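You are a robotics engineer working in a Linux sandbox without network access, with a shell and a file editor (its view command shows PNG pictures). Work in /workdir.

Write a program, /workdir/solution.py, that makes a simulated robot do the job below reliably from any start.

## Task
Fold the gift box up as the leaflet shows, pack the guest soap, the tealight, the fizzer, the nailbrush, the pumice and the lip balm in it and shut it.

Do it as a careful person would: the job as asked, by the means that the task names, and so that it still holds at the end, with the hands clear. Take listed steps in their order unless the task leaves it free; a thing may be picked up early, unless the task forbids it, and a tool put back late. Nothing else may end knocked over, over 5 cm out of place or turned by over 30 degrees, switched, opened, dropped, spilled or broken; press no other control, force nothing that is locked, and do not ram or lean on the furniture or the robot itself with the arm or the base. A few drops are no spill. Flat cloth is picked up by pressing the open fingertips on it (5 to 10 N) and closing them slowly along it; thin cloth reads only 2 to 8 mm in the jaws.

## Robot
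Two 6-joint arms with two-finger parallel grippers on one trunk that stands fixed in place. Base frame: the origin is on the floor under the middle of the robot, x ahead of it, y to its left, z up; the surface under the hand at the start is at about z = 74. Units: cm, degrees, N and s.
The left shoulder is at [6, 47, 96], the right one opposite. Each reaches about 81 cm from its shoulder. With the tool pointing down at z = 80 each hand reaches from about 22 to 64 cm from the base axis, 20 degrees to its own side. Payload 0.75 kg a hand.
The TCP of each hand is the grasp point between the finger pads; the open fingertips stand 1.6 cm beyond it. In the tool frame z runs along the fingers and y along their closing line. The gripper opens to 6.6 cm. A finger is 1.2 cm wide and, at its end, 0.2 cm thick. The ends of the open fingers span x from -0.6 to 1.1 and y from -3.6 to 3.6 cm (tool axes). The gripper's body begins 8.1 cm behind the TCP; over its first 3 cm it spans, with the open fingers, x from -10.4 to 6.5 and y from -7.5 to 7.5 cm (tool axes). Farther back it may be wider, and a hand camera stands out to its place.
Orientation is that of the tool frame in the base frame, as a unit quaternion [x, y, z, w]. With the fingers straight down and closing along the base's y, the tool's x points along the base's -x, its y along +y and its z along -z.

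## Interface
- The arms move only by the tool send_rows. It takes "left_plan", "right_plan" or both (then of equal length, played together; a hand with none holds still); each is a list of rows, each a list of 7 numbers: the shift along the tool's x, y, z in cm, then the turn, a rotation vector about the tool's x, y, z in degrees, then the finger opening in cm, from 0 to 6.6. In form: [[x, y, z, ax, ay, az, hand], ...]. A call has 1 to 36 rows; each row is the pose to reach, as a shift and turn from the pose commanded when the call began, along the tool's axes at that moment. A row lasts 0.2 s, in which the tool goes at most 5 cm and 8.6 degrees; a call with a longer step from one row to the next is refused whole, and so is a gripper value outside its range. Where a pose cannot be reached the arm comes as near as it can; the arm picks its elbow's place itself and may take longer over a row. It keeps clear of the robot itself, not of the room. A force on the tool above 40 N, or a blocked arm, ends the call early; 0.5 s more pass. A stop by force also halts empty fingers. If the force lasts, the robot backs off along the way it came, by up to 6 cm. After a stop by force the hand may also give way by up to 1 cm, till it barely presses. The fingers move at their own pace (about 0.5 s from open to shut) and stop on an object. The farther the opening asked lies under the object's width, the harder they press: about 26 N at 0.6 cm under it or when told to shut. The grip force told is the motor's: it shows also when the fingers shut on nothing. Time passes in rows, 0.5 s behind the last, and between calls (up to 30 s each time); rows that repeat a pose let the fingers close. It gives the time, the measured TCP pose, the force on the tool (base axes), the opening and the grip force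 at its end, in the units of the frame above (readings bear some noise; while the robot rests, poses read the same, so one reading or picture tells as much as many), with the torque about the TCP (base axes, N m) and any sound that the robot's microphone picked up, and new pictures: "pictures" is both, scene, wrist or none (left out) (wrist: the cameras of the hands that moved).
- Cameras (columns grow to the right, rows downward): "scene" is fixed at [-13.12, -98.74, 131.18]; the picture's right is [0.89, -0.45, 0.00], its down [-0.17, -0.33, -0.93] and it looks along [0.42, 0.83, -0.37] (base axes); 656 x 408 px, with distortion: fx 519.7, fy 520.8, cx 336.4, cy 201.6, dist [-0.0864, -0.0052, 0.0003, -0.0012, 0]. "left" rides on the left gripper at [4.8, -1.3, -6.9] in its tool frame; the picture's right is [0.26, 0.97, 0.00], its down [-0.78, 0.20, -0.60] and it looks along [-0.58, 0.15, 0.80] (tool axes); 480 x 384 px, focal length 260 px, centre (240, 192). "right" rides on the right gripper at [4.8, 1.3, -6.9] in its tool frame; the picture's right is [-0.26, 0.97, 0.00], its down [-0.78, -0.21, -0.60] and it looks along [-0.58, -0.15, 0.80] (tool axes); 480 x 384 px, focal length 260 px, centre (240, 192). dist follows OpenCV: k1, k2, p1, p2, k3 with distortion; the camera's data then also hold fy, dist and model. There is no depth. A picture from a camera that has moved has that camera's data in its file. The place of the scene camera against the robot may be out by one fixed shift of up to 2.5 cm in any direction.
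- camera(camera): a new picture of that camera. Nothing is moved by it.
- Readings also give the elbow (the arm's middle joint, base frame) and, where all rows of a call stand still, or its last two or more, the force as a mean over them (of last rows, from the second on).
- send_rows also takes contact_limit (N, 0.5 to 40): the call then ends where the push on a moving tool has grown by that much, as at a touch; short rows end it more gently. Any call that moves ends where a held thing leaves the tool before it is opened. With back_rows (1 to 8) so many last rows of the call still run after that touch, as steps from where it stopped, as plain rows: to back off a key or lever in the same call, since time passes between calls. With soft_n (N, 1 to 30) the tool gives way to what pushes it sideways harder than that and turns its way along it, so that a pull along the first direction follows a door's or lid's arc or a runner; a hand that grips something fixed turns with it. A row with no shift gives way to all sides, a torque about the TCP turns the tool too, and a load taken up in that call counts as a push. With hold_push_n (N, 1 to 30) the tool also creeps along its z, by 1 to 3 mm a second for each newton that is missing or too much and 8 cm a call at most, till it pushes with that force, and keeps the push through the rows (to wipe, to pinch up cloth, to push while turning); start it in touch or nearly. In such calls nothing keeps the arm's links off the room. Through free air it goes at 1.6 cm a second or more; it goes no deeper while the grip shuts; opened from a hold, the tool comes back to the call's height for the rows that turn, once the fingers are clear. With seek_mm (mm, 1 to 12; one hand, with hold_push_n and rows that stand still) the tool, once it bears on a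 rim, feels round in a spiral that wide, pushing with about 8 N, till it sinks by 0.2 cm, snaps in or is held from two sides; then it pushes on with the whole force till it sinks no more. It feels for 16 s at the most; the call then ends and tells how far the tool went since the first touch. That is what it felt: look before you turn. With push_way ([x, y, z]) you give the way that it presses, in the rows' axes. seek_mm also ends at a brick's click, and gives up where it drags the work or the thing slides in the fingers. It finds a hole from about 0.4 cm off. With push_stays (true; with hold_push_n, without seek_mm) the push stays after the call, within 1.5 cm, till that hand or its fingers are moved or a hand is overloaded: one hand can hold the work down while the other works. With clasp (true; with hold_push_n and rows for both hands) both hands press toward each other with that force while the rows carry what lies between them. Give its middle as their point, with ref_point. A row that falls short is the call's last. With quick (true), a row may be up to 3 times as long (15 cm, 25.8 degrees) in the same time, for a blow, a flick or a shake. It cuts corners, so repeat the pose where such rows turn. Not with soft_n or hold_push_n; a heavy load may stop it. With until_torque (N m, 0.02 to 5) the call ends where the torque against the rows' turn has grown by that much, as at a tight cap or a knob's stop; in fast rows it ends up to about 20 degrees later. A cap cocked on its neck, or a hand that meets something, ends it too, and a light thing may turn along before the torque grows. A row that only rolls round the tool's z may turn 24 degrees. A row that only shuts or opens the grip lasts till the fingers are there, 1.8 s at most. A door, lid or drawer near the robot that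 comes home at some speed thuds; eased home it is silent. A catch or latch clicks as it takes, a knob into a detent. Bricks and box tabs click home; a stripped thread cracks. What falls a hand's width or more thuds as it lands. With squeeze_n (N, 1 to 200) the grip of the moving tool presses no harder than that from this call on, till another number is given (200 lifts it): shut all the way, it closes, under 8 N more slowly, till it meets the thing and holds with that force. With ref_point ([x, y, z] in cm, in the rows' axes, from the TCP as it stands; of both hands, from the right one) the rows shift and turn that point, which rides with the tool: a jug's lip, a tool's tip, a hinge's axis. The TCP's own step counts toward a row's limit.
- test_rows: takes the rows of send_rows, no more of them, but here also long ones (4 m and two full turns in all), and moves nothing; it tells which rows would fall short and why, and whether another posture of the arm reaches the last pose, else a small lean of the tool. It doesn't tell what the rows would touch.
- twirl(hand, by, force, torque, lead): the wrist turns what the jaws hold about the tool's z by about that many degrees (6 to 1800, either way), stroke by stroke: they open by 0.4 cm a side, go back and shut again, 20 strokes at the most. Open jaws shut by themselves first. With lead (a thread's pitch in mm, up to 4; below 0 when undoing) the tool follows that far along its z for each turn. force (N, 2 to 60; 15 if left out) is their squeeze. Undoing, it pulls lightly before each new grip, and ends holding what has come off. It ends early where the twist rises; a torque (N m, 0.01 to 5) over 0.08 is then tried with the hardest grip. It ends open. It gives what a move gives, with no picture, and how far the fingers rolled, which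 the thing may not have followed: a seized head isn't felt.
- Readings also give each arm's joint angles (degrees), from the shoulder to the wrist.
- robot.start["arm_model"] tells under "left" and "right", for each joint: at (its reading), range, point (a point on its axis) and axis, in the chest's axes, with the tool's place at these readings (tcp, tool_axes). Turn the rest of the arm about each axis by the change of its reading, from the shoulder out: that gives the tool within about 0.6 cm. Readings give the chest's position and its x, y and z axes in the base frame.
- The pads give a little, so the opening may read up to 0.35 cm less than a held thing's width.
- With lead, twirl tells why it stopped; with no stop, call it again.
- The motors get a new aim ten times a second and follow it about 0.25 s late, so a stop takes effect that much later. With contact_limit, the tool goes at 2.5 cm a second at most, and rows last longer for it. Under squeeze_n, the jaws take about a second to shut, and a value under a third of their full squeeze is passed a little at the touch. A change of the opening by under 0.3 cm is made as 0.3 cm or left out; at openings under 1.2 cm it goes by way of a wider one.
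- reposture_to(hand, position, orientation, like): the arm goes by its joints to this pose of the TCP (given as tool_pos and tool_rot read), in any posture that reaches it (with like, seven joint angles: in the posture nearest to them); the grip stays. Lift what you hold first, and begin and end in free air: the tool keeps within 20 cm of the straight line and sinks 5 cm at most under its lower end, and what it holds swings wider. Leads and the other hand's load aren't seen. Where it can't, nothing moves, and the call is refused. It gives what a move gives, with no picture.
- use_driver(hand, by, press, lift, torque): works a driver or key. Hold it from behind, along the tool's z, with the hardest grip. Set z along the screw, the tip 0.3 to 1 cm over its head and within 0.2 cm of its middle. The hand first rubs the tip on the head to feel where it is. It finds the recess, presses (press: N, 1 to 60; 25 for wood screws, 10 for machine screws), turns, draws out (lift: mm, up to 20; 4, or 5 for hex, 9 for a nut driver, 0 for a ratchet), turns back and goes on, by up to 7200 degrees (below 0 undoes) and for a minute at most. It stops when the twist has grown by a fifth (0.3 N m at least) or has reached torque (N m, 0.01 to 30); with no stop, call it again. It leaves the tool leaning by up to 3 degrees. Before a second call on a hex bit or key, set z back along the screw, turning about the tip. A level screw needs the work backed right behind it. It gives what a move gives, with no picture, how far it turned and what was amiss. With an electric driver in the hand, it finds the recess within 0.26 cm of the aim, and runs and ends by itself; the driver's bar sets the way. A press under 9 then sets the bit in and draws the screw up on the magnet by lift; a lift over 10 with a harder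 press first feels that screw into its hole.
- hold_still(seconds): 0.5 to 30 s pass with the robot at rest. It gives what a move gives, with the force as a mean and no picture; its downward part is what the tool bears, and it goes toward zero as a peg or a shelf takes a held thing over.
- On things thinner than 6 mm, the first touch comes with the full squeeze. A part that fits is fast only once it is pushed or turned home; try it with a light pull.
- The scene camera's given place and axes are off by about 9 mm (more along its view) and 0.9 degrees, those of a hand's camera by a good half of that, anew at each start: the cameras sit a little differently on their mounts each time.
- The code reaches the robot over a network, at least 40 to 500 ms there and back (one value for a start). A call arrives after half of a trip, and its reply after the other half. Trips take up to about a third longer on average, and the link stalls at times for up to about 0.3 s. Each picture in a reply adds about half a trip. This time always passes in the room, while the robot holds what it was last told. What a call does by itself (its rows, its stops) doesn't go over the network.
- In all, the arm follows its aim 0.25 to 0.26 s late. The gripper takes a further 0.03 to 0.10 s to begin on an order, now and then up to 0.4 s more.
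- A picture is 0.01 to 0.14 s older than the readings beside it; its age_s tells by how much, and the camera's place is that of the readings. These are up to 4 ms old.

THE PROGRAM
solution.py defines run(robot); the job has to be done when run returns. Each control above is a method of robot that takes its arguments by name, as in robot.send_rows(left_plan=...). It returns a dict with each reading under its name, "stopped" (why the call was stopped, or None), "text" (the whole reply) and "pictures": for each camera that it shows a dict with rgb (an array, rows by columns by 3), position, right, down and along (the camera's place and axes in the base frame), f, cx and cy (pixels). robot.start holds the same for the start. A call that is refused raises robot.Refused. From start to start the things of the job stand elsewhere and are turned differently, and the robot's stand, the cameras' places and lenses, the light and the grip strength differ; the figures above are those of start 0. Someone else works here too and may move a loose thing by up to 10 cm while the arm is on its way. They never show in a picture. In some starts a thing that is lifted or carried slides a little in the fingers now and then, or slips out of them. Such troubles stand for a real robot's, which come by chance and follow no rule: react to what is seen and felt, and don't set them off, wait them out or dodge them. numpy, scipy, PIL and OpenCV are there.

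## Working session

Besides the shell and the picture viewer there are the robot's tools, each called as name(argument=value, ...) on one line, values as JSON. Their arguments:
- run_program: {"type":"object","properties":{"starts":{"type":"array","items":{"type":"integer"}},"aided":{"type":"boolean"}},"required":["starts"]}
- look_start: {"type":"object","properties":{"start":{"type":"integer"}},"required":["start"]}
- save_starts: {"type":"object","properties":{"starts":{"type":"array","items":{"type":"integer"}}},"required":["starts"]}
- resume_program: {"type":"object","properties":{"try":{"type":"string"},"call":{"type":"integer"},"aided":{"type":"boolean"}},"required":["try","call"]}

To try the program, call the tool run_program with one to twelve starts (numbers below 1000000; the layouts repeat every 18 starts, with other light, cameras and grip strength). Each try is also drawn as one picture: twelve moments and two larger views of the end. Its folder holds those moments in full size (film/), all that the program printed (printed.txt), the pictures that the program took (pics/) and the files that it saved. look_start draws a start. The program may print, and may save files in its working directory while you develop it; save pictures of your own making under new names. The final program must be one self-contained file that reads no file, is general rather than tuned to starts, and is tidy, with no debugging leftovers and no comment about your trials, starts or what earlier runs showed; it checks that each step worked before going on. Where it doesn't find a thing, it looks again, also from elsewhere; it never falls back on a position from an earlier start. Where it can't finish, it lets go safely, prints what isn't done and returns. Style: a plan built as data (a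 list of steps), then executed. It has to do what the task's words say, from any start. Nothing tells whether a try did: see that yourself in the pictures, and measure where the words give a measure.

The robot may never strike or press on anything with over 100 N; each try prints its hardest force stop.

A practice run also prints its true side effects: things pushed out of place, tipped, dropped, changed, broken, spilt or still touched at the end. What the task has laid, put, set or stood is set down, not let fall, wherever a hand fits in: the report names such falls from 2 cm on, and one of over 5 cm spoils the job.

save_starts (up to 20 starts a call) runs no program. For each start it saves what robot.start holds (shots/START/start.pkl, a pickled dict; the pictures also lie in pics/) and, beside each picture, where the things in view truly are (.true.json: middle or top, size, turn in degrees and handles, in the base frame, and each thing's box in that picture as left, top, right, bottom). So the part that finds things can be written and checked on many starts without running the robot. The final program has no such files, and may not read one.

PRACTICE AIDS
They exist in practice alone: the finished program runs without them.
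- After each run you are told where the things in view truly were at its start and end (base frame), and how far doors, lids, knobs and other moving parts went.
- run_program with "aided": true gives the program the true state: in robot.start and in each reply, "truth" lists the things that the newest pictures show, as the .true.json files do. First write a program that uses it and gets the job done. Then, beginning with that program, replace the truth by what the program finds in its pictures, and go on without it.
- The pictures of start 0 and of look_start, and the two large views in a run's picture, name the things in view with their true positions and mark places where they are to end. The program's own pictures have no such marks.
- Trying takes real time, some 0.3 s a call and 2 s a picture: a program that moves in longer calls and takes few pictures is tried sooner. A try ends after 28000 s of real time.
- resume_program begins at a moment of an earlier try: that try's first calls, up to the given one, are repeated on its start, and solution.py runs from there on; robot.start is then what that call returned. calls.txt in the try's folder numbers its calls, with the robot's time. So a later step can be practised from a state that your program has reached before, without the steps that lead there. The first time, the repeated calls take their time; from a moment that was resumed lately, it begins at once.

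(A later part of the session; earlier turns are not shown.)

run_program(starts=[86,87,88,89,90,91,92,93,94,95,96,97], aided=true)

```text
start 86: the program ran to its end; ended at 1103 s after 447 calls; force stops 0; side effects: none; picture: runs/067_start86/film.png
truly, at the start (base frame, cm): gift box middle [45.6, 9.4, 74.1], turned 164.0 degrees; guest soap middle [55.0, 50.1, 74.9], turned -63.0 degrees; gift box inside top [45.5, 9.2, 74.3], turned 164.0 degrees; tealight middle [59.1, 28.1, 74.8], turned 160.0 degrees; fizzer middle [45.0, 35.1, 74.9], turned -40.0 degrees; nailbrush middle [53.5, -43.7, 74.9], turned 31.0 degrees; pumice middle [74.4, -30.0, 74.9], turned -125.0 degrees; lip balm middle [37.3, -35.9, 74.9], turned 52.0 degrees; gift box lid flap middle [37.8, -17.4, 74.1], turned to 0.0 degrees (shut 90.0, open 0.0); gift box lid middle [40.3, -8.9, 74.1], turned to 0.0 degrees (shut 90.0, open 0.0); gift box left lid wing middle [50.3, -12.1, 74.1], turned to 0.0 degrees (shut 90.0, open 0.0); gift box right front ear middle [37.3, 22.1, 74.1], turned to -0.0 degrees (shut 90.0, open 0.0); gift box back wall middle [42.9, 0.0, 74.1], turned to -0.0 degrees (shut 90.0, open 0.0); gift box right side middle [34.5, 12.6, 74.1], turned to 0.0 degrees (shut 90.0, open 0.0); gift box front wall middle [48.3, 18.7, 74.1], turned to -0.0 degrees (shut 90.0, open 0.0); gift box left back ear middle [53.9, -3.2, 74.1], turned to 0.0 degrees (shut 90.0, open 0.0)
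truly, at the end (base frame, cm): gift box middle [37.7, 7.9, 74.1], turned 177.0 degrees; guest soap middle [42.3, 4.7, 75.2], turned 85.0 degrees; gift box inside top [37.7, 7.7, 74.3], turned 177.0 degrees; tealight middle [32.2, 10.6, 75.1], turned 22.0 degrees; fizzer middle [36.3, 10.3, 75.2], turned -88.0 degrees; nailbrush middle [37.2, 5.4, 75.2], turned 87.0 degrees; pumice middle [32.4, 5.1, 75.2], turned 87.0 degrees; lip balm middle [41.9, 10.9, 75.2], turned -161.0 degrees; gift box wall top middle [38.0, 15.0, 78.9], turned to 80.6 degrees (shut 90.0, open 0.0); gift box front wall middle [38.1, 15.3, 76.5], turned to 89.5 degrees (shut 90.0, open 0.0); gift box inner wall middle [38.0, 14.6, 76.6], turned to 98.4 degrees (shut 90.0, open 0.0); gift box lid middle [37.6, 7.2, 78.5], turned to 95.2 degrees (shut 90.0, open 0.0); gift box left side middle [46.8, 7.4, 76.5], turned to 89.8 degrees (shut 90.0, open 0.0); gift box right side middle [28.5, 8.4, 76.5], turned to 89.7 degrees (shut 90.0, open 0.0)
truly, parts that move: gift box lid flap turns from 90 (shut) to 0 (open) degrees: 0 at the start, 0 to 124.4 on the way, 84.4 at the end; gift box lid turns from 90 (shut) to 0 (open) degrees: 0 at the start, -2.8 to 95.2 on the way, 95.2 at the end; gift box left lid wing turns from 90 (shut) to 0 (open) degrees: 0 at the start, 0 to 172 on the way, 89 at the end; gift box right front ear turns from 90 (shut) to 0 (open) degrees: -0 at the start, -78.9 to 169.9 on the way, 89.6 at the end; gift box back wall turns from 90 (shut) to 0 (open) degrees: -0 at the start, -0.4 to 90.6 on the way, 87.5 at the end; gift box right side turns from 90 (shut) to 0 (open) degrees: 0 at the start, 0 to 161.7 on the way, 89.7 at the end; gift box front wall turns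 from 90 (shut) to 0 (open) degrees: -0 at the start, -0 to 90.6 on the way, 89.5 at the end; gift box left back ear turns from 90 (shut) to 0 (open) degrees: 0 at the start, -78.9 to 160.9 on the way, 89.4 at the end
reached step 18, call 447, t 1103, real 4746

start 87: the program ran to its end; ended at 1243 s after 509 calls; force stops 3, the hardest at 43 N; side effects: none; picture: runs/067_start87/film.png
truly, at the start (base frame, cm): gift box middle [39.7, 0.5, 74.1], turned 155.0 degrees; guest soap middle [37.5, 29.7, 74.9], turned 149.0 degrees; gift box inside top [39.6, 0.3, 74.3], turned 155.0 degrees; tealight middle [34.0, 36.6, 74.8], turned 114.0 degrees; fizzer middle [48.4, 35.9, 74.9], turned 45.0 degrees; nailbrush middle [35.1, -38.5, 74.9], turned 71.0 degrees; pumice middle [47.9, -30.3, 74.9], turned -123.0 degrees; lip balm middle [60.8, -39.3, 74.9], turned -165.0 degrees; gift box left lid wing middle [41.1, -21.5, 74.1], turned to 0.0 degrees (shut 90.0, open 0.0); gift box lid middle [31.7, -16.8, 74.1], turned to 0.0 degrees (shut 90.0, open 0.0); gift box left back ear middle [46.1, -13.2, 74.1], turned to 0.0 degrees (shut 90.0, open 0.0); gift box lid flap middle [28.0, -24.8, 74.1], turned to 0.0 degrees (shut 90.0, open 0.0); gift box back wall middle [35.6, -8.4, 74.1], turned to -0.0 degrees (shut 90.0, open 0.0); gift box right front ear middle [33.5, 14.4, 74.1], turned to -0.0 degrees (shut 90.0, open 0.0); gift box left side middle [50.2, -4.3, 74.1], turned to 0.0 degrees (shut 90.0, open 0.0); gift box right lid wing middle [22.1, -12.6, 74.1], turned to 0.0 degrees (shut 90.0, open 0.0)
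truly, at the end (base frame, cm): gift box middle [36.8, -4.4, 74.1], turned -178.0 degrees; guest soap middle [41.5, -6.7, 75.2], turned -88.0 degrees; gift box inside top [36.8, -4.5, 74.3], turned -178.0 degrees; tealight middle [31.6, -1.8, 75.1], turned 83.0 degrees; fizzer middle [35.7, -1.8, 75.2], turned -17.0 degrees; nailbrush middle [36.5, -7.1, 75.2], turned 93.0 degrees; pumice middle [32.0, -7.5, 75.2], turned -88.0 degrees; lip balm middle [40.9, -0.8, 75.2], turned -30.0 degrees; gift box back wall middle [37.1, -11.9, 76.5], turned to 87.5 degrees (shut 90.0, open 0.0); gift box left back ear middle [43.6, -11.2, 76.5], turned to 89.4 degrees (shut 90.0, open 0.0); gift box right back ear middle [30.6, -11.7, 76.5], turned to 89.4 degrees (shut 90.0, open 0.0); gift box lid middle [36.8, -5.1, 78.6], turned to 95.0 degrees (shut 90.0, open 0.0); gift box wall top middle [36.5, 2.7, 78.9], turned to 83.3 degrees (shut 90.0, open 0.0); gift box left lid wing middle [45.5, -4.5, 76.8], turned to 90.5 degrees (shut 90.0, open 0.0); gift box left side middle [45.9, -4.0, 76.5], turned to 89.7 degrees (shut 90.0, open 0.0); gift box right lid wing middle [28.1, -5.2, 76.8], turned to 88.9 degrees (shut 90.0, open 0.0)
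truly, parts that move: gift box left lid wing turns from 90 (shut) to 0 (open) degrees: 0 at the start, 0 to 172 on the way, 90.5 at the end; gift box lid turns from 90 (shut) to 0 (open) degrees: 0 at the start, -4.3 to 95 on the way, 95 at the end; gift box left back ear turns from 90 (shut) to 0 (open) degrees: 0 at the start, -78.9 to 158.8 on the way, 89.4 at the end; gift box lid flap turns from 90 (shut) to 0 (open) degrees: 0 at the start, 0 to 131.7 on the way, 84.7 at the end; gift box back wall turns from 90 (shut) to 0 (open) degrees: -0 at the start, -0.1 to 90.6 on the way, 87.5 at the end; gift box right front ear turns from 90 (shut) to 0 (open) degrees: -0 at the start, -78.9 to 165.6 on the way, 89.6 at the end; gift box left side turns from 90 (shut) to 0 (open) degrees: 0 at the start, 0 to 161.2 on the way, 89.7 at the end; gift box right lid wing turns from 90 (shut) to 0 (open) degrees: 0 at the start, 0 to 172 on the way, 88.9 at the end
274 fold the flap of the lid: the flap stays flat.
289 fold the flap of the lid: stopped in row 4 (left hand): the force on the tool passed its limit at 40 N (the re
300 fold the flap of the lid: stopped in row 13 (left hand): the force on the tool passed its limit at 40 N (the r
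335 fold the near wing of the lid: stopped in row 9 (right hand): the force on the tool passed its limit at 43 N (
reached step 18, call 509, t 1243, real 5543

start 88: the program ran to its end; ended at 1250 s after 461 calls; force stops 0; side effects: none; picture: runs/067_start88/film.png
truly, at the start (base frame, cm): gift box middle [42.5, -7.0, 74.1], turned -145.0 degrees; guest soap middle [44.1, 22.3, 74.9], turned -138.0 degrees; gift box inside top [42.6, -7.2, 74.3], turned -145.0 degrees; tealight middle [34.6, 26.3, 74.8], turned -81.0 degrees; fizzer middle [51.4, 32.5, 74.9], turned -140.0 degrees; nailbrush middle [47.4, -39.9, 74.9], turned 39.0 degrees; pumice middle [62.2, -36.7, 74.9], turned -79.0 degrees; lip balm middle [41.1, -49.8, 74.9], turned -123.0 degrees; gift box right back ear middle [38.5, -21.6, 74.1], turned to 0.0 degrees (shut 90.0, open 0.0); gift box right side middle [33.0, -13.6, 74.1], turned to 0.0 degrees (shut 90.0, open 0.0); gift box right lid wing middle [44.8, -28.9, 74.1], turned to 0.0 degrees (shut 90.0, open 0.0); gift box back wall middle [48.0, -15.1, 74.1], turned to -0.0 degrees (shut 90.0, open 0.0); gift box inner wall middle [33.9, 5.4, 74.1], turned to 0.0 degrees (shut 90.0, open 0.0); gift box wall top middle [35.4, 3.2, 74.1], turned to -0.0 degrees (shut 90.0, open 0.0); gift box lid middle [53.2, -22.7, 74.1], turned to 0.0 degrees (shut 90.0, open 0.0); gift box front wall middle [36.9, 1.0, 74.1], turned to -0.0 degrees (shut 90.0, open 0.0)
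truly, at the end (base frame, cm): gift box middle [37.5, -7.1, 74.1], turned -177.0 degrees; guest soap middle [42.1, -9.5, 75.2], turned -87.0 degrees; gift box inside top [37.5, -7.3, 74.3], turned -177.0 degrees; tealight middle [31.7, -4.7, 75.1], turned -107.0 degrees; fizzer middle [36.1, -4.7, 75.2], turned 176.0 degrees; nailbrush middle [37.2, -10.3, 75.2], turned -87.0 degrees; pumice middle [32.6, -10.9, 75.2], turned 95.0 degrees; lip balm middle [41.4, -3.9, 75.2], turned 90.0 degrees; gift box back wall middle [37.9, -14.6, 76.5], turned to 87.5 degrees (shut 90.0, open 0.0); gift box left back ear middle [44.3, -13.8, 76.5], turned to 89.4 degrees (shut 90.0, open 0.0); gift box right back ear middle [31.4, -14.6, 76.5], turned to 89.5 degrees (shut 90.0, open 0.0); gift box lid middle [37.5, -7.8, 78.6], turned to 94.7 degrees (shut 90.0, open 0.0); gift box left lid wing middle [46.1, -7.1, 76.8], turned to 92.8 degrees (shut 90.0, open 0.0); gift box left side middle [46.6, -6.6, 76.5], turned to 90.7 degrees (shut 90.0, open 0.0); gift box right lid wing middle [28.8, -8.1, 76.8], turned to 90.2 degrees (shut 90.0, open 0.0); gift box right side middle [28.3, -7.7, 76.5], turned to 89.7 degrees (shut 90.0, open 0.0)
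truly, parts that move: gift box right back ear turns from 90 (shut) to 0 (open) degrees: 0 at the start, -78.9 to 168.3 on the way, 89.5 at the end; gift box right side turns from 90 (shut) to 0 (open) degrees: 0 at the start, 0 to 161.6 on the way, 89.7 at the end; gift box right lid wing turns from 90 (shut) to 0 (open) degrees: 0 at the start, 0 to 172 on the way, 90.2 at the end; gift box back wall turns from 90 (shut) to 0 (open) degrees: -0 at the start, -0.5 to 90.6 on the way, 87.5 at the end; gift box inner wall turns from 90 (shut) to 0 (open) degrees: 0 at the start, 0 to 109.3 on the way, 98.7 at the end; gift box wall top turns from 90 (shut) to 0 (open) degrees: -0 at the start, -0 to 98.5 on the way, 80.3 at the end; gift box lid turns from 90 (shut) to 0 (open) degrees: 0 at the start, 0 to 94.7 on the way, 94.7 at the end; gift box front wall turns from 90 (shut) to 0 (open) degrees: -0 at the start, -0 to 90.6 on the way, 89.5 at the end
425 pack the lip balm: the lip balm is not in the fingers.
reached step 18, call 461, t 1250, real 5317

start 89: the program ran to its end; ended at 1035 s after 423 calls; force stops 0; side effects: none; picture: runs/067_start89/film.png
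truly, at the start (base frame, cm): gift box middle [41.2, 0.0, 74.1], turned 38.0 degrees; guest soap middle [30.8, 36.6, 74.9], turned 43.0 degrees; gift box inside top [41.1, 0.1, 74.3], turned 38.0 degrees; tealight middle [45.9, 26.1, 74.8], turned 11.0 degrees; fizzer middle [51.4, 34.4, 74.9], turned -141.0 degrees; nailbrush middle [38.4, -30.1, 74.9], turned 36.0 degrees; pumice middle [49.7, -46.2, 74.9], turned -162.0 degrees; lip balm middle [48.0, -29.7, 74.9], turned -10.0 degrees; gift box left front ear middle [38.3, -15.0, 74.1], turned to -0.0 degrees (shut 90.0, open 0.0); gift box left side middle [32.1, -7.1, 74.1], turned to 0.0 degrees (shut 90.0, open 0.0); gift box right lid wing middle [37.6, 21.7, 74.1], turned to 0.0 degrees (shut 90.0, open 0.0); gift box wall top middle [48.9, -9.9, 74.1], turned to -0.0 degrees (shut 90.0, open 0.0); gift box inner wall middle [50.5, -11.9, 74.1], turned to 0.0 degrees (shut 90.0, open 0.0); gift box front wall middle [47.2, -7.7, 74.1], turned to -0.0 degrees (shut 90.0, open 0.0); gift box right back ear middle [44.3, 14.7, 74.1], turned to 0.0 degrees (shut 90.0, open 0.0); gift box lid middle [29.5, 15.0, 74.1], turned to -0.0 degrees (shut 90.0, open 0.0)
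truly, at the end (base frame, cm): gift box inside top [37.2, -7.9, 74.3], turned -2.0 degrees; gift box wall top middle [36.9, -15.1, 78.9], turned to 83.0 degrees (shut 90.0, open 0.0); gift box front wall middle [36.9, -15.4, 76.5], turned to 89.4 degrees (shut 90.0, open 0.0); gift box inner wall middle [36.9, -14.7, 76.6], turned to 96.1 degrees (shut 90.0, open 0.0); gift box lid middle [37.2, -7.3, 78.5], turned to 95.3 degrees (shut 90.0, open 0.0); gift box right side middle [46.3, -8.4, 76.5], turned to 89.8 degrees (shut 90.0, open 0.0); gift box left lid wing middle [28.5, -7.2, 76.7], turned to 89.6 degrees (shut 90.0, open 0.0); gift box left side middle [28.1, -7.7, 76.5], turned to 90.8 degrees (shut 90.0, open 0.0); leaflet middle [72.5, -16.8, 87.3], turned -85.0 degrees; gift box right back ear middle [44.0, -1.2, 76.5], turned to 89.4 degrees (shut 90.0, open 0.0)
truly, parts that move: gift box left front ear turns from 90 (shut) to 0 (open) degrees: -0 at the start, -78.9 to 168.6 on the way, 89.6 at the end; gift box left side turns from 90 (shut) to 0 (open) degrees: 0 at the start, 0 to 161.6 on the way, 90.8 at the end; gift box right lid wing turns from 90 (shut) to 0 (open) degrees: 0 at the start, 0 to 172 on the way, 89.1 at the end; gift box wall top turns from 90 (shut) to 0 (open) degrees: -0 at the start, -0 to 98.6 on the way, 83 at the end; gift box inner wall turns from 90 (shut) to 0 (open) degrees: 0 at the start, -1.3 to 110 on the way, 96.1 at the end; gift box front wall turns from 90 (shut) to 0 (open) degrees: -0 at the start, -0 to 90.6 on the way, 89.4 at the end; gift box right back ear turns from 90 (shut) to 0 (open) degrees: 0 at the start, -78.5 to 148.7 on the way, 89.4 at the end; gift box lid turns from 90 (shut) to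 0 (open) degrees: -0 at the start, -4 to 95.3 on the way, 95.3 at the end
reached step 18, call 423, t 1035, real 4750

start 90: the program ran to its end; ended at 1333 s after 488 calls; force stops 0; side effects: none; picture: runs/067_start90/film.png
truly, at the start (base frame, cm): gift box middle [42.5, 11.0, 74.1], turned 179.0 degrees; guest soap middle [32.1, 39.8, 74.9], turned -34.0 degrees; gift box inside top [42.5, 10.8, 74.3], turned 179.0 degrees; tealight middle [49.9, 47.4, 74.8], turned -75.0 degrees; fizzer middle [41.1, 34.4, 74.9], turned 77.0 degrees; nailbrush middle [54.8, -31.2, 74.9], turned 130.0 degrees; pumice middle [64.9, -18.9, 74.9], turned -116.0 degrees; lip balm middle [36.8, -27.8, 74.9], turned 26.0 degrees; gift box inner wall middle [42.7, 26.1, 74.1], turned to 0.0 degrees (shut 90.0, open 0.0); gift box wall top middle [42.7, 23.5, 74.1], turned to -0.0 degrees (shut 90.0, open 0.0); gift box right front ear middle [31.2, 21.2, 74.1], turned to -0.0 degrees (shut 90.0, open 0.0); gift box front wall middle [42.7, 20.8, 74.1], turned to -0.0 degrees (shut 90.0, open 0.0); gift box right lid wing middle [31.8, -8.2, 74.1], turned to 0.0 degrees (shut 90.0, open 0.0); gift box right back ear middle [30.9, 1.5, 74.1], turned to 0.0 degrees (shut 90.0, open 0.0); gift box lid middle [42.3, -8.0, 74.1], turned to 0.0 degrees (shut 90.0, open 0.0); gift box right side middle [31.0, 11.2, 74.1], turned to 0.0 degrees (shut 90.0, open 0.0)
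truly, at the end (base frame, cm): gift box middle [37.3, -2.2, 74.1], turned -179.0 degrees; guest soap middle [42.0, -5.3, 75.2], turned -89.0 degrees; gift box inside top [37.3, -2.3, 74.3], turned -179.0 degrees; tealight middle [31.8, 0.1, 75.1], turned -106.0 degrees; fizzer middle [35.8, 0.3, 75.2], turned 32.0 degrees; nailbrush middle [37.1, -5.5, 75.2], turned -89.0 degrees; pumice middle [32.4, -5.3, 75.2], turned -88.0 degrees; lip balm middle [41.3, 0.6, 75.2], turned -29.0 degrees; gift box back wall middle [37.4, -9.7, 76.5], turned to 87.5 degrees (shut 90.0, open 0.0); gift box left back ear middle [43.9, -9.2, 76.5], turned to 89.4 degrees (shut 90.0, open 0.0); gift box wall top middle [37.1, 4.9, 78.9], turned to 81.0 degrees (shut 90.0, open 0.0); gift box right back ear middle [30.9, -9.4, 76.5], turned to 89.4 degrees (shut 90.0, open 0.0); gift box lid middle [37.3, -2.9, 78.5], turned to 95.2 degrees (shut 90.0, open 0.0); gift box front wall middle [37.1, 5.3, 76.5], turned to 89.5 degrees (shut 90.0, open 0.0); gift box inner wall middle [37.1, 4.6, 76.6], turned to 98.0 degrees (shut 90.0, open 0.0); gift box left lid wing middle [45.9, -2.5, 76.7], turned to 91.9 degrees (shut 90.0, open 0.0)
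truly, parts that move: gift box inner wall turns from 90 (shut) to 0 (open) degrees: 0 at the start, -1.1 to 109.9 on the way, 98 at the end; gift box wall top turns from 90 (shut) to 0 (open) degrees: -0 at the start, -0 to 98.3 on the way, 81 at the end; gift box right front ear turns from 90 (shut) to 0 (open) degrees: -0 at the start, -78.9 to 164.3 on the way, 89.6 at the end; gift box front wall turns from 90 (shut) to 0 (open) degrees: -0 at the start, -0 to 90.7 on the way, 89.5 at the end; gift box right lid wing turns from 90 (shut) to 0 (open) degrees: 0 at the start, 0 to 170.4 on the way, 88 at the end; gift box right back ear turns from 90 (shut) to 0 (open) degrees: 0 at the start, -78.9 to 168.5 on the way, 89.4 at the end; gift box lid turns from 90 (shut) to 0 (open) degrees: 0 at the start, -3.4 to 95.2 on the way, 95.2 at the end; gift box right side turns from 90 (shut) to 0 (open) degrees: 0 at the start, 0 to 161.5 on the way, 90.2 at the end
250 fold the flap of the lid: a hand fell short of its path.
306 fold the near wing of the lid: the right wing stays flat.
376 pack the guest soap: the guest soap is not in the fingers.
reached step 18, call 488, t 1332, real 5448

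start 91: the program ran to its end; ended at 1334 s after 498 calls; force stops 1, the hardest at 40 N; side effects: none; picture: runs/067_start91/film.png
truly, at the start (base frame, cm): gift box middle [49.9, -15.4, 74.1], turned 14.0 degrees; guest soap middle [50.5, 25.0, 74.9], turned -20.0 degrees; gift box inside top [49.9, -15.2, 74.3], turned 14.0 degrees; tealight middle [46.1, 35.4, 74.8], turned 77.0 degrees; fizzer middle [36.5, 26.5, 74.9], turned -120.0 degrees; nailbrush middle [55.9, -49.7, 74.9], turned -102.0 degrees; pumice middle [34.2, -39.6, 74.9], turned -78.0 degrees; lip balm middle [56.6, -39.7, 74.9], turned 109.0 degrees; gift box left lid wing middle [35.0, 0.8, 74.1], turned to 0.0 degrees (shut 90.0, open 0.0); gift box left front ear middle [41.2, -27.8, 74.1], turned to -0.0 degrees (shut 90.0, open 0.0); gift box lid flap middle [43.1, 11.6, 74.1], turned to 0.0 degrees (shut 90.0, open 0.0); gift box lid middle [45.3, 3.1, 74.1], turned to 0.0 degrees (shut 90.0, open 0.0); gift box left side middle [38.8, -18.2, 74.1], turned to 0.0 degrees (shut 90.0, open 0.0); gift box wall top middle [53.0, -27.4, 74.1], turned to -0.0 degrees (shut 90.0, open 0.0); gift box inner wall middle [53.6, -30.0, 74.1], turned to 0.0 degrees (shut 90.0, open 0.0); gift box front wall middle [52.3, -24.8, 74.1], turned to -0.0 degrees (shut 90.0, open 0.0)
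truly, at the end (base frame, cm): gift box back wall middle [41.0, 9.2, 76.5], turned to 87.5 degrees (shut 90.0, open 0.0); gift box wall top middle [39.1, -5.2, 78.9], turned to 80.5 degrees (shut 90.0, open 0.0); gift box front wall middle [39.0, -5.6, 76.5], turned to 89.5 degrees (shut 90.0, open 0.0); gift box inner wall middle [39.1, -4.9, 76.6], turned to 98.5 degrees (shut 90.0, open 0.0); gift box lid middle [40.1, 2.5, 78.5], turned to 95.2 degrees (shut 90.0, open 0.0); gift box left lid wing middle [31.4, 3.5, 76.7], turned to 88.4 degrees (shut 90.0, open 0.0); gift box left side middle [30.9, 3.0, 76.5], turned to 89.7 degrees (shut 90.0, open 0.0)
truly, parts that move: gift box left lid wing turns from 90 (shut) to 0 (open) degrees: 0 at the start, 0 to 172 on the way, 88.4 at the end; gift box left front ear turns from 90 (shut) to 0 (open) degrees: -0 at the start, -74.5 to 164.3 on the way, 89.6 at the end; gift box lid flap turns from 90 (shut) to 0 (open) degrees: 0 at the start, 0 to 126 on the way, 84.4 at the end; gift box lid turns from 90 (shut) to 0 (open) degrees: 0 at the start, -0.1 to 95.3 on the way, 95.2 at the end; gift box left side turns from 90 (shut) to 0 (open) degrees: 0 at the start, 0 to 159.7 on the way, 89.7 at the end; gift box wall top turns from 90 (shut) to 0 (open) degrees: -0 at the start, -0.4 to 98.5 on the way, 80.5 at the end; gift box inner wall turns from 90 (shut) to 0 (open) degrees: 0 at the start, -0.4 to 109.3 on the way, 98.5 at the end; gift box front wall turns from 90 (shut) to 0 (open) degrees: -0 at the start, -0 to 90.6 on the way, 89.5 at the end
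278 fold the flap of the lid: stopped in row 3 (right hand): the force on the tool passed its limit at 40 N (the r
483 shut the lid: a hand fell short of its path.
reached step 18, call 498, t 1334, real 5505

start 92: the program ran to its end; ended at 1017 s after 414 calls; force stops 0; side effects: none; picture: runs/067_start92/film.png
truly, at the start (base frame, cm): gift box middle [44.0, -4.9, 74.1], turned 172.0 degrees; guest soap middle [44.0, 30.3, 74.9], turned -146.0 degrees; gift box inside top [44.0, -5.1, 74.3], turned 172.0 degrees; tealight middle [43.7, 20.1, 74.8], turned 145.0 degrees; fizzer middle [55.6, 30.8, 74.9], turned -121.0 degrees; nailbrush middle [61.4, -27.0, 74.9], turned 167.0 degrees; pumice middle [54.0, -47.4, 74.9], turned -47.0 degrees; lip balm middle [44.1, -40.2, 74.9], turned 29.0 degrees; gift box lid middle [41.4, -23.8, 74.1], turned to 0.0 degrees (shut 90.0, open 0.0); gift box lid flap middle [40.1, -32.5, 74.1], turned to 0.0 degrees (shut 90.0, open 0.0); gift box right lid wing middle [31.0, -22.6, 74.1], turned to 0.0 degrees (shut 90.0, open 0.0); gift box back wall middle [42.7, -14.6, 74.1], turned to -0.0 degrees (shut 90.0, open 0.0); gift box left lid wing middle [51.7, -25.5, 74.1], turned to 0.0 degrees (shut 90.0, open 0.0); gift box right back ear middle [31.3, -12.9, 74.1], turned to 0.0 degrees (shut 90.0, open 0.0); gift box left back ear middle [54.1, -16.1, 74.1], turned to 0.0 degrees (shut 90.0, open 0.0); gift box right front ear middle [34.0, 6.6, 74.1], turned to -0.0 degrees (shut 90.0, open 0.0)
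truly, at the end (base frame, cm): gift box middle [39.5, 7.7, 74.1], turned -169.0 degrees; guest soap middle [44.8, 5.8, 75.2], turned -80.0 degrees; gift box inside top [39.6, 7.5, 74.3], turned -169.0 degrees; tealight middle [33.2, 9.3, 75.1], turned 82.0 degrees; fizzer middle [37.7, 10.0, 75.2], turned 176.0 degrees; nailbrush middle [39.7, 4.6, 75.2], turned -78.0 degrees; pumice middle [35.4, 3.4, 75.2], turned 102.0 degrees; lip balm middle [43.3, 11.6, 75.2], turned -157.0 degrees; gift box wall top middle [38.2, 14.6, 78.9], turned to 81.6 degrees (shut 90.0, open 0.0); gift box front wall middle [38.1, 14.9, 76.5], turned to 89.4 degrees (shut 90.0, open 0.0); gift box inner wall middle [38.2, 14.2, 76.6], turned to 97.4 degrees (shut 90.0, open 0.0); gift box lid middle [39.7, 7.0, 78.5], turned to 95.2 degrees (shut 90.0, open 0.0); gift box left side middle [48.5, 9.4, 76.5], turned to 89.7 degrees (shut 90.0, open 0.0); gift box left lid wing middle [48.2, 8.9, 76.7], turned to 90.3 degrees (shut 90.0, open 0.0); gift box right side middle [30.6, 5.9, 76.5], turned to 90.8 degrees (shut 90.0, open 0.0); gift box left back ear middle [47.3, 2.0, 76.5], turned to 89.4 degrees (shut 90.0, open 0.0)
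truly, parts that move: gift box lid turns from 90 (shut) to 0 (open) degrees: 0 at the start, -2 to 95.2 on the way, 95.2 at the end; gift box lid flap turns from 90 (shut) to 0 (open) degrees: 0 at the start, 0 to 123.9 on the way, 84.4 at the end; gift box right lid wing turns from 90 (shut) to 0 (open) degrees: 0 at the start, 0 to 172 on the way, 89.7 at the end; gift box back wall turns from 90 (shut) to 0 (open) degrees: -0 at the start, -0.4 to 90.6 on the way, 87.5 at the end; gift box left lid wing turns from 90 (shut) to 0 (open) degrees: 0 at the start, 0 to 172 on the way, 90.3 at the end; gift box right back ear turns from 90 (shut) to 0 (open) degrees: 0 at the start, -78.9 to 167.3 on the way, 89.5 at the end; gift box left back ear turns from 90 (shut) to 0 (open) degrees: 0 at the start, -77.3 to 158.5 on the way, 89.4 at the end; gift box right front ear turns from 90 (shut) to 0 (open) degrees: -0 at the start, -78.9 to 170 on the way, 89.6 at the end
369 pack the pumice: the pumice is not in the fingers.
reached step 18, call 414, t 1017, real 4569

start 93: the program ran to its end; ended at 1352 s after 448 calls; force stops 0; side effects: none; picture: runs/067_start93/film.png
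truly, at the start (base frame, cm): gift box middle [42.8, 4.8, 74.1], turned 164.0 degrees; guest soap middle [36.6, 38.4, 74.9], turned -63.0 degrees; gift box inside top [42.7, 4.7, 74.3], turned 164.0 degrees; tealight middle [35.7, 29.9, 74.8], turned 30.0 degrees; fizzer middle [47.4, 38.9, 74.9], turned -8.0 degrees; nailbrush middle [60.4, -45.5, 74.9], turned 103.0 degrees; pumice middle [45.9, -40.6, 74.9], turned 53.0 degrees; lip balm middle [37.7, -33.1, 74.9], turned -5.0 degrees; gift box right side middle [31.7, 8.1, 74.1], turned to 0.0 degrees (shut 90.0, open 0.0); gift box right front ear middle [34.6, 17.7, 74.1], turned to -0.0 degrees (shut 90.0, open 0.0); gift box right back ear middle [29.0, -1.3, 74.1], turned to 0.0 degrees (shut 90.0, open 0.0); gift box lid middle [37.4, -13.4, 74.1], turned to 0.0 degrees (shut 90.0, open 0.0); gift box front wall middle [45.5, 14.2, 74.1], turned to -0.0 degrees (shut 90.0, open 0.0); gift box right lid wing middle [27.3, -10.7, 74.1], turned to 0.0 degrees (shut 90.0, open 0.0); gift box wall top middle [46.3, 16.8, 74.1], turned to -0.0 degrees (shut 90.0, open 0.0); gift box lid flap middle [34.9, -21.9, 74.1], turned to 0.0 degrees (shut 90.0, open 0.0)
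truly, at the end (base frame, cm): gift box middle [40.8, 0.6, 74.1], turned -175.0 degrees; guest soap middle [45.2, -2.3, 75.2], turned -85.0 degrees; gift box inside top [40.8, 0.4, 74.3], turned -175.0 degrees; tealight middle [34.9, 2.9, 75.1], turned -14.0 degrees; fizzer middle [39.2, 3.1, 75.2], turned -156.0 degrees; nailbrush middle [40.8, -2.6, 75.2], turned -83.0 degrees; pumice middle [36.3, -2.7, 75.2], turned 95.0 degrees; lip balm middle [44.4, 3.7, 75.2], turned 149.0 degrees; gift box wall top middle [40.1, 7.7, 78.9], turned to 83.2 degrees (shut 90.0, open 0.0); gift box front wall middle [40.1, 8.0, 76.5], turned to 89.4 degrees (shut 90.0, open 0.0); gift box inner wall middle [40.1, 7.3, 76.6], turned to 95.9 degrees (shut 90.0, open 0.0); gift box back wall middle [41.4, -6.9, 76.5], turned to 87.5 degrees (shut 90.0, open 0.0); gift box lid flap middle [40.2, 6.8, 76.3], turned to 84.4 degrees (shut 90.0, open 0.0); gift box right back ear middle [35.0, -7.0, 76.4], turned to 89.5 degrees (shut 90.0, open 0.0); gift box left back ear middle [47.8, -5.9, 76.4], turned to 89.5 degrees (shut 90.0, open 0.0); gift box lid middle [40.8, -0.1, 78.5], turned to 95.2 degrees (shut 90.0, open 0.0)
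truly, parts that move: gift box right side turns from 90 (shut) to 0 (open) degrees: 0 at the start, 0 to 161.8 on the way, 91.5 at the end; gift box right front ear turns from 90 (shut) to 0 (open) degrees: -0 at the start, -78.9 to 164 on the way, 89.6 at the end; gift box right back ear turns from 90 (shut) to 0 (open) degrees: 0 at the start, -78.9 to 165.9 on the way, 89.5 at the end; gift box lid turns from 90 (shut) to 0 (open) degrees: 0 at the start, -3.7 to 95.2 on the way, 95.2 at the end; gift box front wall turns from 90 (shut) to 0 (open) degrees: -0 at the start, -0 to 90.6 on the way, 89.4 at the end; gift box right lid wing turns from 90 (shut) to 0 (open) degrees: 0 at the start, 0 to 172 on the way, 89.6 at the end; gift box wall top turns from 90 (shut) to 0 (open) degrees: -0 at the start, -0.4 to 98.5 on the way, 83.2 at the end; gift box lid flap turns from 90 (shut) to 0 (open) degrees: 0 at the start, 0 to 125.2 on the way, 84.4 at the end
376 pack the nailbrush: the nailbrush is not in the fingers.
381 pack the nailbrush: no way is found to move the nailbrush.
reached step 18, call 448, t 1352, real 5701

start 94: the program ran to its end; ended at 1275 s after 490 calls; force stops 0; side effects: none; picture: runs/067_start94/film.png
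truly, at the start (base frame, cm): gift box middle [48.7, -5.1, 74.1], turned -174.0 degrees; guest soap middle [62.9, 22.5, 74.9], turned 46.0 degrees; gift box inside top [48.7, -5.2, 74.3], turned -174.0 degrees; tealight middle [66.6, 14.6, 74.8], turned -96.0 degrees; fizzer middle [43.8, 25.6, 74.9], turned 82.0 degrees; nailbrush middle [58.7, -47.1, 74.9], turned 85.0 degrees; pumice middle [43.1, -41.0, 74.9], turned 12.0 degrees; lip balm middle [49.7, -43.4, 74.9], turned -87.0 degrees; gift box right front ear middle [36.3, 3.8, 74.1], turned to -0.0 degrees (shut 90.0, open 0.0); gift box right lid wing middle [40.2, -25.3, 74.1], turned to 0.0 degrees (shut 90.0, open 0.0); gift box inner wall middle [47.2, 10.0, 74.1], turned to 0.0 degrees (shut 90.0, open 0.0); gift box wall top middle [47.5, 7.3, 74.1], turned to -0.0 degrees (shut 90.0, open 0.0); gift box front wall middle [47.7, 4.7, 74.1], turned to -0.0 degrees (shut 90.0, open 0.0); gift box right side middle [37.2, -6.2, 74.1], turned to 0.0 degrees (shut 90.0, open 0.0); gift box right back ear middle [38.2, -15.9, 74.1], turned to 0.0 degrees (shut 90.0, open 0.0); gift box lid middle [50.6, -24.0, 74.1], turned to 0.0 degrees (shut 90.0, open 0.0)
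truly, at the end (base frame, cm): gift box middle [42.8, 4.8, 74.1], turned -177.0 degrees; guest soap middle [47.3, 2.0, 75.2], turned -88.0 degrees; gift box inside top [42.8, 4.7, 74.3], turned -177.0 degrees; tealight middle [36.7, 7.0, 75.1], turned 130.0 degrees; fizzer middle [41.2, 7.4, 75.2], turned -65.0 degrees; nailbrush middle [42.6, 1.5, 75.2], turned -87.0 degrees; pumice middle [37.9, 2.2, 75.2], turned 94.0 degrees; lip balm middle [46.8, 8.7, 75.2], turned 95.0 degrees; gift box wall top middle [42.4, 11.9, 78.9], turned to 80.4 degrees (shut 90.0, open 0.0); gift box front wall middle [42.4, 12.3, 76.5], turned to 89.5 degrees (shut 90.0, open 0.0); gift box inner wall middle [42.5, 11.6, 76.7], turned to 98.6 degrees (shut 90.0, open 0.0); gift box lid middle [42.8, 4.1, 78.5], turned to 95.1 degrees (shut 90.0, open 0.0); gift box right side middle [33.6, 4.4, 76.5], turned to 89.7 degrees (shut 90.0, open 0.0); gift box right lid wing middle [34.1, 4.0, 76.7], turned to 89.2 degrees (shut 90.0, open 0.0); gift box left side middle [51.9, 5.2, 76.5], turned to 89.7 degrees (shut 90.0, open 0.0); gift box left lid wing middle [51.5, 4.7, 76.7], turned to 90.0 degrees (shut 90.0, open 0.0)
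truly, parts that move: gift box right front ear turns from 90 (shut) to 0 (open) degrees: -0 at the start, -78.9 to 165.1 on the way, 89.6 at the end; gift box right lid wing turns from 90 (shut) to 0 (open) degrees: 0 at the start, 0 to 172 on the way, 89.2 at the end; gift box inner wall turns from 90 (shut) to 0 (open) degrees: 0 at the start, -0.5 to 109.4 on the way, 98.6 at the end; gift box wall top turns from 90 (shut) to 0 (open) degrees: -0 at the start, -0.6 to 98.7 on the way, 80.4 at the end; gift box front wall turns from 90 (shut) to 0 (open) degrees: -0 at the start, -0 to 90.9 on the way, 89.5 at the end; gift box right side turns from 90 (shut) to 0 (open) degrees: 0 at the start, 0 to 161.8 on the way, 89.7 at the end; gift box right back ear turns from 90 (shut) to 0 (open) degrees: 0 at the start, -78.9 to 164.7 on the way, 89.4 at the end; gift box lid turns from 90 (shut) to 0 (open) degrees: 0 at the start, -2.7 to 95.1 on the way, 95.1 at the end
reached step 18, call 490, t 1275, real 5598

start 95: the program ran to its end; ended at 1096 s after 443 calls; force stops 1, the hardest at 40 N; side effects: none; picture: runs/067_start95/film.png
truly, at the start (base frame, cm): gift box middle [35.9, 0.7, 74.1], turned -166.0 degrees; guest soap middle [31.9, 25.0, 74.9], turned 123.0 degrees; gift box inside top [36.0, 0.5, 74.3], turned -166.0 degrees; tealight middle [41.6, 26.9, 74.8], turned -153.0 degrees; fizzer middle [54.6, 26.5, 74.9], turned 27.0 degrees; nailbrush middle [63.1, -43.4, 74.9], turned -1.0 degrees; pumice middle [54.2, -31.5, 74.9], turned -18.0 degrees; lip balm middle [29.9, -33.2, 74.9], turned 54.0 degrees; gift box front wall middle [33.6, 10.2, 74.1], turned to -0.0 degrees (shut 90.0, open 0.0); gift box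 wall top middle [32.9, 12.8, 74.1], turned to -0.0 degrees (shut 90.0, open 0.0); gift box inner wall middle [32.3, 15.4, 74.1], turned to 0.0 degrees (shut 90.0, open 0.0); gift box right front ear middle [22.4, 7.6, 74.1], turned to -0.0 degrees (shut 90.0, open 0.0); gift box left front ear middle [44.7, 13.2, 74.1], turned to -0.0 degrees (shut 90.0, open 0.0); gift box right side middle [24.8, -2.1, 74.1], turned to 0.0 degrees (shut 90.0, open 0.0); gift box left side middle [47.1, 3.5, 74.1], turned to 0.0 degrees (shut 90.0, open 0.0); gift box right lid wing middle [30.4, -20.6, 74.1], turned to 0.0 degrees (shut 90.0, open 0.0)
truly, at the end (base frame, cm): gift box middle [36.8, 7.6, 74.1], turned 177.0 degrees; guest soap middle [41.3, 5.1, 75.2], turned -93.0 degrees; gift box inside top [36.8, 7.4, 74.3], turned 177.0 degrees; tealight middle [31.4, 10.4, 75.1], turned 176.0 degrees; fizzer middle [35.5, 10.4, 75.2], turned -81.0 degrees; nailbrush middle [36.5, 4.3, 75.2], turned 87.0 degrees; pumice middle [31.9, 4.6, 75.2], turned 88.0 degrees; lip balm middle [41.5, 10.6, 75.2], turned -159.0 degrees; gift box wall top middle [37.1, 14.6, 78.9], turned to 80.4 degrees (shut 90.0, open 0.0); gift box front wall middle [37.1, 15.0, 76.5], turned to 89.5 degrees (shut 90.0, open 0.0); gift box inner wall middle [37.1, 14.3, 76.7], turned to 98.6 degrees (shut 90.0, open 0.0); gift box lid middle [36.7, 6.8, 78.5], turned to 95.2 degrees (shut 90.0, open 0.0); gift box left side middle [45.9, 7.1, 76.5], turned to 89.7 degrees (shut 90.0, open 0.0); gift box right side middle [27.7, 8.0, 76.5], turned to 91.5 degrees (shut 90.0, open 0.0)
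truly, parts that move: gift box front wall turns from 90 (shut) to 0 (open) degrees: -0 at the start, -0 to 90.6 on the way, 89.5 at the end; gift box wall top turns from 90 (shut) to 0 (open) degrees: -0 at the start, -1.1 to 98.5 on the way, 80.4 at the end; gift box inner wall turns from 90 (shut) to 0 (open) degrees: 0 at the start, -0.8 to 109.7 on the way, 98.6 at the end; gift box right front ear turns from 90 (shut) to 0 (open) degrees: -0 at the start, -78.9 to 164.7 on the way, 89.6 at the end; gift box left front ear turns from 90 (shut) to 0 (open) degrees: -0 at the start, -78.4 to 166.5 on the way, 89.6 at the end; gift box right side turns from 90 (shut) to 0 (open) degrees: 0 at the start, 0 to 161.6 on the way, 91.5 at the end; gift box left side turns from 90 (shut) to 0 (open) degrees: 0 at the start, 0 to 160.9 on the way, 89.7 at the end; gift box right lid wing turns from 90 (shut) to 0 (open) degrees: 0 at the start, 0 to 172 on the way, 89.4 at the end
76 fold up the far side: stopped in row 10 (right hand): the force on the tool passed its limit at 40 N (the read
408 pack the lip balm: the lip balm is not in the fingers.
reached step 18, call 443, t 1096, real 4750

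start 96: the program ran to its end; ended at 1125 s after 426 calls; force stops 0; side effects: none; picture: runs/067_start96/film.png
truly, at the start (base frame, cm): gift box middle [43.5, -3.2, 74.1], turned 159.0 degrees; guest soap middle [43.2, 35.1, 74.9], turned -23.0 degrees; gift box inside top [43.4, -3.4, 74.3], turned 159.0 degrees; tealight middle [37.2, 26.5, 74.8], turned -85.0 degrees; fizzer middle [47.0, 23.7, 74.9], turned -148.0 degrees; nailbrush middle [53.0, -27.4, 74.9], turned -34.0 degrees; pumice middle [50.1, -41.0, 74.9], turned -28.0 degrees; lip balm middle [25.8, -35.6, 74.9], turned 25.0 degrees; gift box lid middle [36.7, -21.0, 74.1], turned to 0.0 degrees (shut 90.0, open 0.0); gift box lid flap middle [33.6, -29.3, 74.1], turned to 0.0 degrees (shut 90.0, open 0.0); gift box back wall middle [40.0, -12.4, 74.1], turned to -0.0 degrees (shut 90.0, open 0.0); gift box right lid wing middle [26.8, -17.6, 74.1], turned to 0.0 degrees (shut 90.0, open 0.0); gift box left lid wing middle [46.4, -25.0, 74.1], turned to 0.0 degrees (shut 90.0, open 0.0); gift box right front ear middle [36.3, 10.2, 74.1], turned to -0.0 degrees (shut 90.0, open 0.0); gift box right back ear middle [29.3, -8.2, 74.1], turned to 0.0 degrees (shut 90.0, open 0.0); gift box left back ear middle [50.8, -16.4, 74.1], turned to 0.0 degrees (shut 90.0, open 0.0)
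truly, at the end (base frame, cm): gift box inside top [37.3, -7.5, 74.3], turned -176.0 degrees; gift box back wall middle [37.8, -14.8, 76.5], turned to 87.5 degrees (shut 90.0, open 0.0); gift box lid middle [37.3, -8.0, 78.5], turned to 95.2 degrees (shut 90.0, open 0.0); gift box left side middle [46.3, -6.7, 76.5], turned to 90.8 degrees (shut 90.0, open 0.0); gift box right lid wing middle [28.6, -8.5, 76.7], turned to 89.9 degrees (shut 90.0, open 0.0); gift box right side middle [28.1, -8.0, 76.5], turned to 89.7 degrees (shut 90.0, open 0.0); gift box wall top middle [36.7, -0.3, 78.9], turned to 81.6 degrees (shut 90.0, open 0.0); gift box lid flap middle [36.8, -1.1, 76.3], turned to 84.4 degrees (shut 90.0, open 0.0)
truly, parts that move: gift box lid turns from 90 (shut) to 0 (open) degrees: 0 at the start, 0 to 95.2 on the way, 95.2 at the end; gift box lid flap turns from 90 (shut) to 0 (open) degrees: 0 at the start, 0 to 123.7 on the way, 84.4 at the end; gift box back wall turns from 90 (shut) to 0 (open) degrees: -0 at the start, -0.2 to 90.6 on the way, 87.5 at the end; gift box right lid wing turns from 90 (shut) to 0 (open) degrees: 0 at the start, 0 to 172 on the way, 89.9 at the end; gift box left lid wing turns from 90 (shut) to 0 (open) degrees: 0 at the start, 0 to 172 on the way, 89 at the end; gift box right front ear turns from 90 (shut) to 0 (open) degrees: -0 at the start, -78.9 to 164.6 on the way, 89.6 at the end; gift box right back ear turns from 90 (shut) to 0 (open) degrees: 0 at the start, -78.9 to 169.8 on the way, 89.7 at the end; gift box left back ear turns from 90 (shut) to 0 (open) degrees: 0 at the start, -78.1 to 162.2 on the way, 89.5 at the end
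reached step 18, call 426, t 1125, real 5199

start 97: the program ran to its end; ended at 1146 s after 469 calls; force stops 0; side effects: none; picture: runs/067_start97/film.png
truly, at the start (base frame, cm): gift box middle [42.9, -10.2, 74.1], turned -169.0 degrees; guest soap middle [48.2, 33.7, 74.9], turned -3.0 degrees; gift box inside top [42.9, -10.4, 74.3], turned -169.0 degrees; tealight middle [28.0, 13.8, 74.8], turned -135.0 degrees; fizzer middle [54.6, 21.5, 74.9], turned -2.0 degrees; nailbrush middle [58.4, -49.4, 74.9], turned 61.0 degrees; pumice middle [34.9, -50.9, 74.9], turned -84.0 degrees; lip balm middle [27.6, -30.3, 74.9], turned 52.0 degrees; gift box inner wall middle [39.9, 4.6, 74.1], turned to 0.0 degrees (shut 90.0, open 0.0); gift box wall top middle [40.4, 2.0, 74.1], turned to -0.0 degrees (shut 90.0, open 0.0); gift box front wall middle [40.9, -0.6, 74.1], turned to -0.0 degrees (shut 90.0, open 0.0); gift box right front ear middle [29.6, -2.7, 74.1], turned to -0.0 degrees (shut 90.0, open 0.0); gift box left front ear middle [52.2, 1.8, 74.1], turned to -0.0 degrees (shut 90.0, open 0.0); gift box right side middle [31.6, -12.5, 74.1], turned to 0.0 degrees (shut 90.0, open 0.0); gift box right back ear middle [33.5, -22.0, 74.1], turned to 0.0 degrees (shut 90.0, open 0.0); gift box right lid wing middle [36.4, -31.2, 74.1], turned to 0.0 degrees (shut 90.0, open 0.0)
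truly, at the end (base frame, cm): gift box middle [35.8, 0.0, 74.1], turned 178.0 degrees; guest soap middle [40.1, -3.1, 75.2], turned 87.0 degrees; gift box inside top [35.8, -0.2, 74.3], turned 178.0 degrees; tealight middle [30.8, 2.7, 75.1], turned -167.0 degrees; fizzer middle [34.9, 2.7, 75.2], turned -108.0 degrees; nailbrush middle [35.5, -2.7, 75.2], turned 89.0 degrees; pumice middle [31.2, -3.2, 75.2], turned -92.0 degrees; lip balm middle [40.5, 2.7, 75.2], turned -25.0 degrees; gift box wall top middle [36.1, 7.1, 78.9], turned to 82.9 degrees (shut 90.0, open 0.0); gift box left back ear middle [42.1, -7.3, 76.5], turned to 89.6 degrees (shut 90.0, open 0.0); gift box front wall middle [36.1, 7.4, 76.5], turned to 89.4 degrees (shut 90.0, open 0.0); gift box back wall middle [35.6, -7.5, 76.5], turned to 87.5 degrees (shut 90.0, open 0.0); gift box inner wall middle [36.1, 6.7, 76.6], turned to 96.2 degrees (shut 90.0, open 0.0); gift box right back ear middle [29.1, -6.9, 76.5], turned to 89.4 degrees (shut 90.0, open 0.0); gift box lid middle [35.8, -0.7, 78.5], turned to 95.2 degrees (shut 90.0, open 0.0)
truly, parts that move: gift box inner wall turns from 90 (shut) to 0 (open) degrees: 0 at the start, -0.2 to 98.6 on the way, 96.2 at the end; gift box wall top turns from 90 (shut) to 0 (open) degrees: -0 at the start, -0.4 to 98.5 on the way, 82.9 at the end; gift box front wall turns from 90 (shut) to 0 (open) degrees: -0 at the start, -0 to 90.9 on the way, 89.4 at the end; gift box right front ear turns from 90 (shut) to 0 (open) degrees: -0 at the start, -78.9 to 170.1 on the way, 89.6 at the end; gift box left front ear turns from 90 (shut) to 0 (open) degrees: -0 at the start, -55.5 to 172 on the way, 89.6 at the end; gift box right side turns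 from 90 (shut) to 0 (open) degrees: 0 at the start, 0 to 161.3 on the way, 90 at the end; gift box right back ear turns from 90 (shut) to 0 (open) degrees: 0 at the start, -78.9 to 172 on the way, 89.4 at the end; gift box right lid wing turns from 90 (shut) to 0 (open) degrees: 0 at the start, 0 to 172 on the way, 89.8 at the end
413 pack the pumice: the pumice is not in the fingers.
417 pack the pumice: no way is found to move the pumice.
reached step 18, call 469, t 1146, real 4939
```

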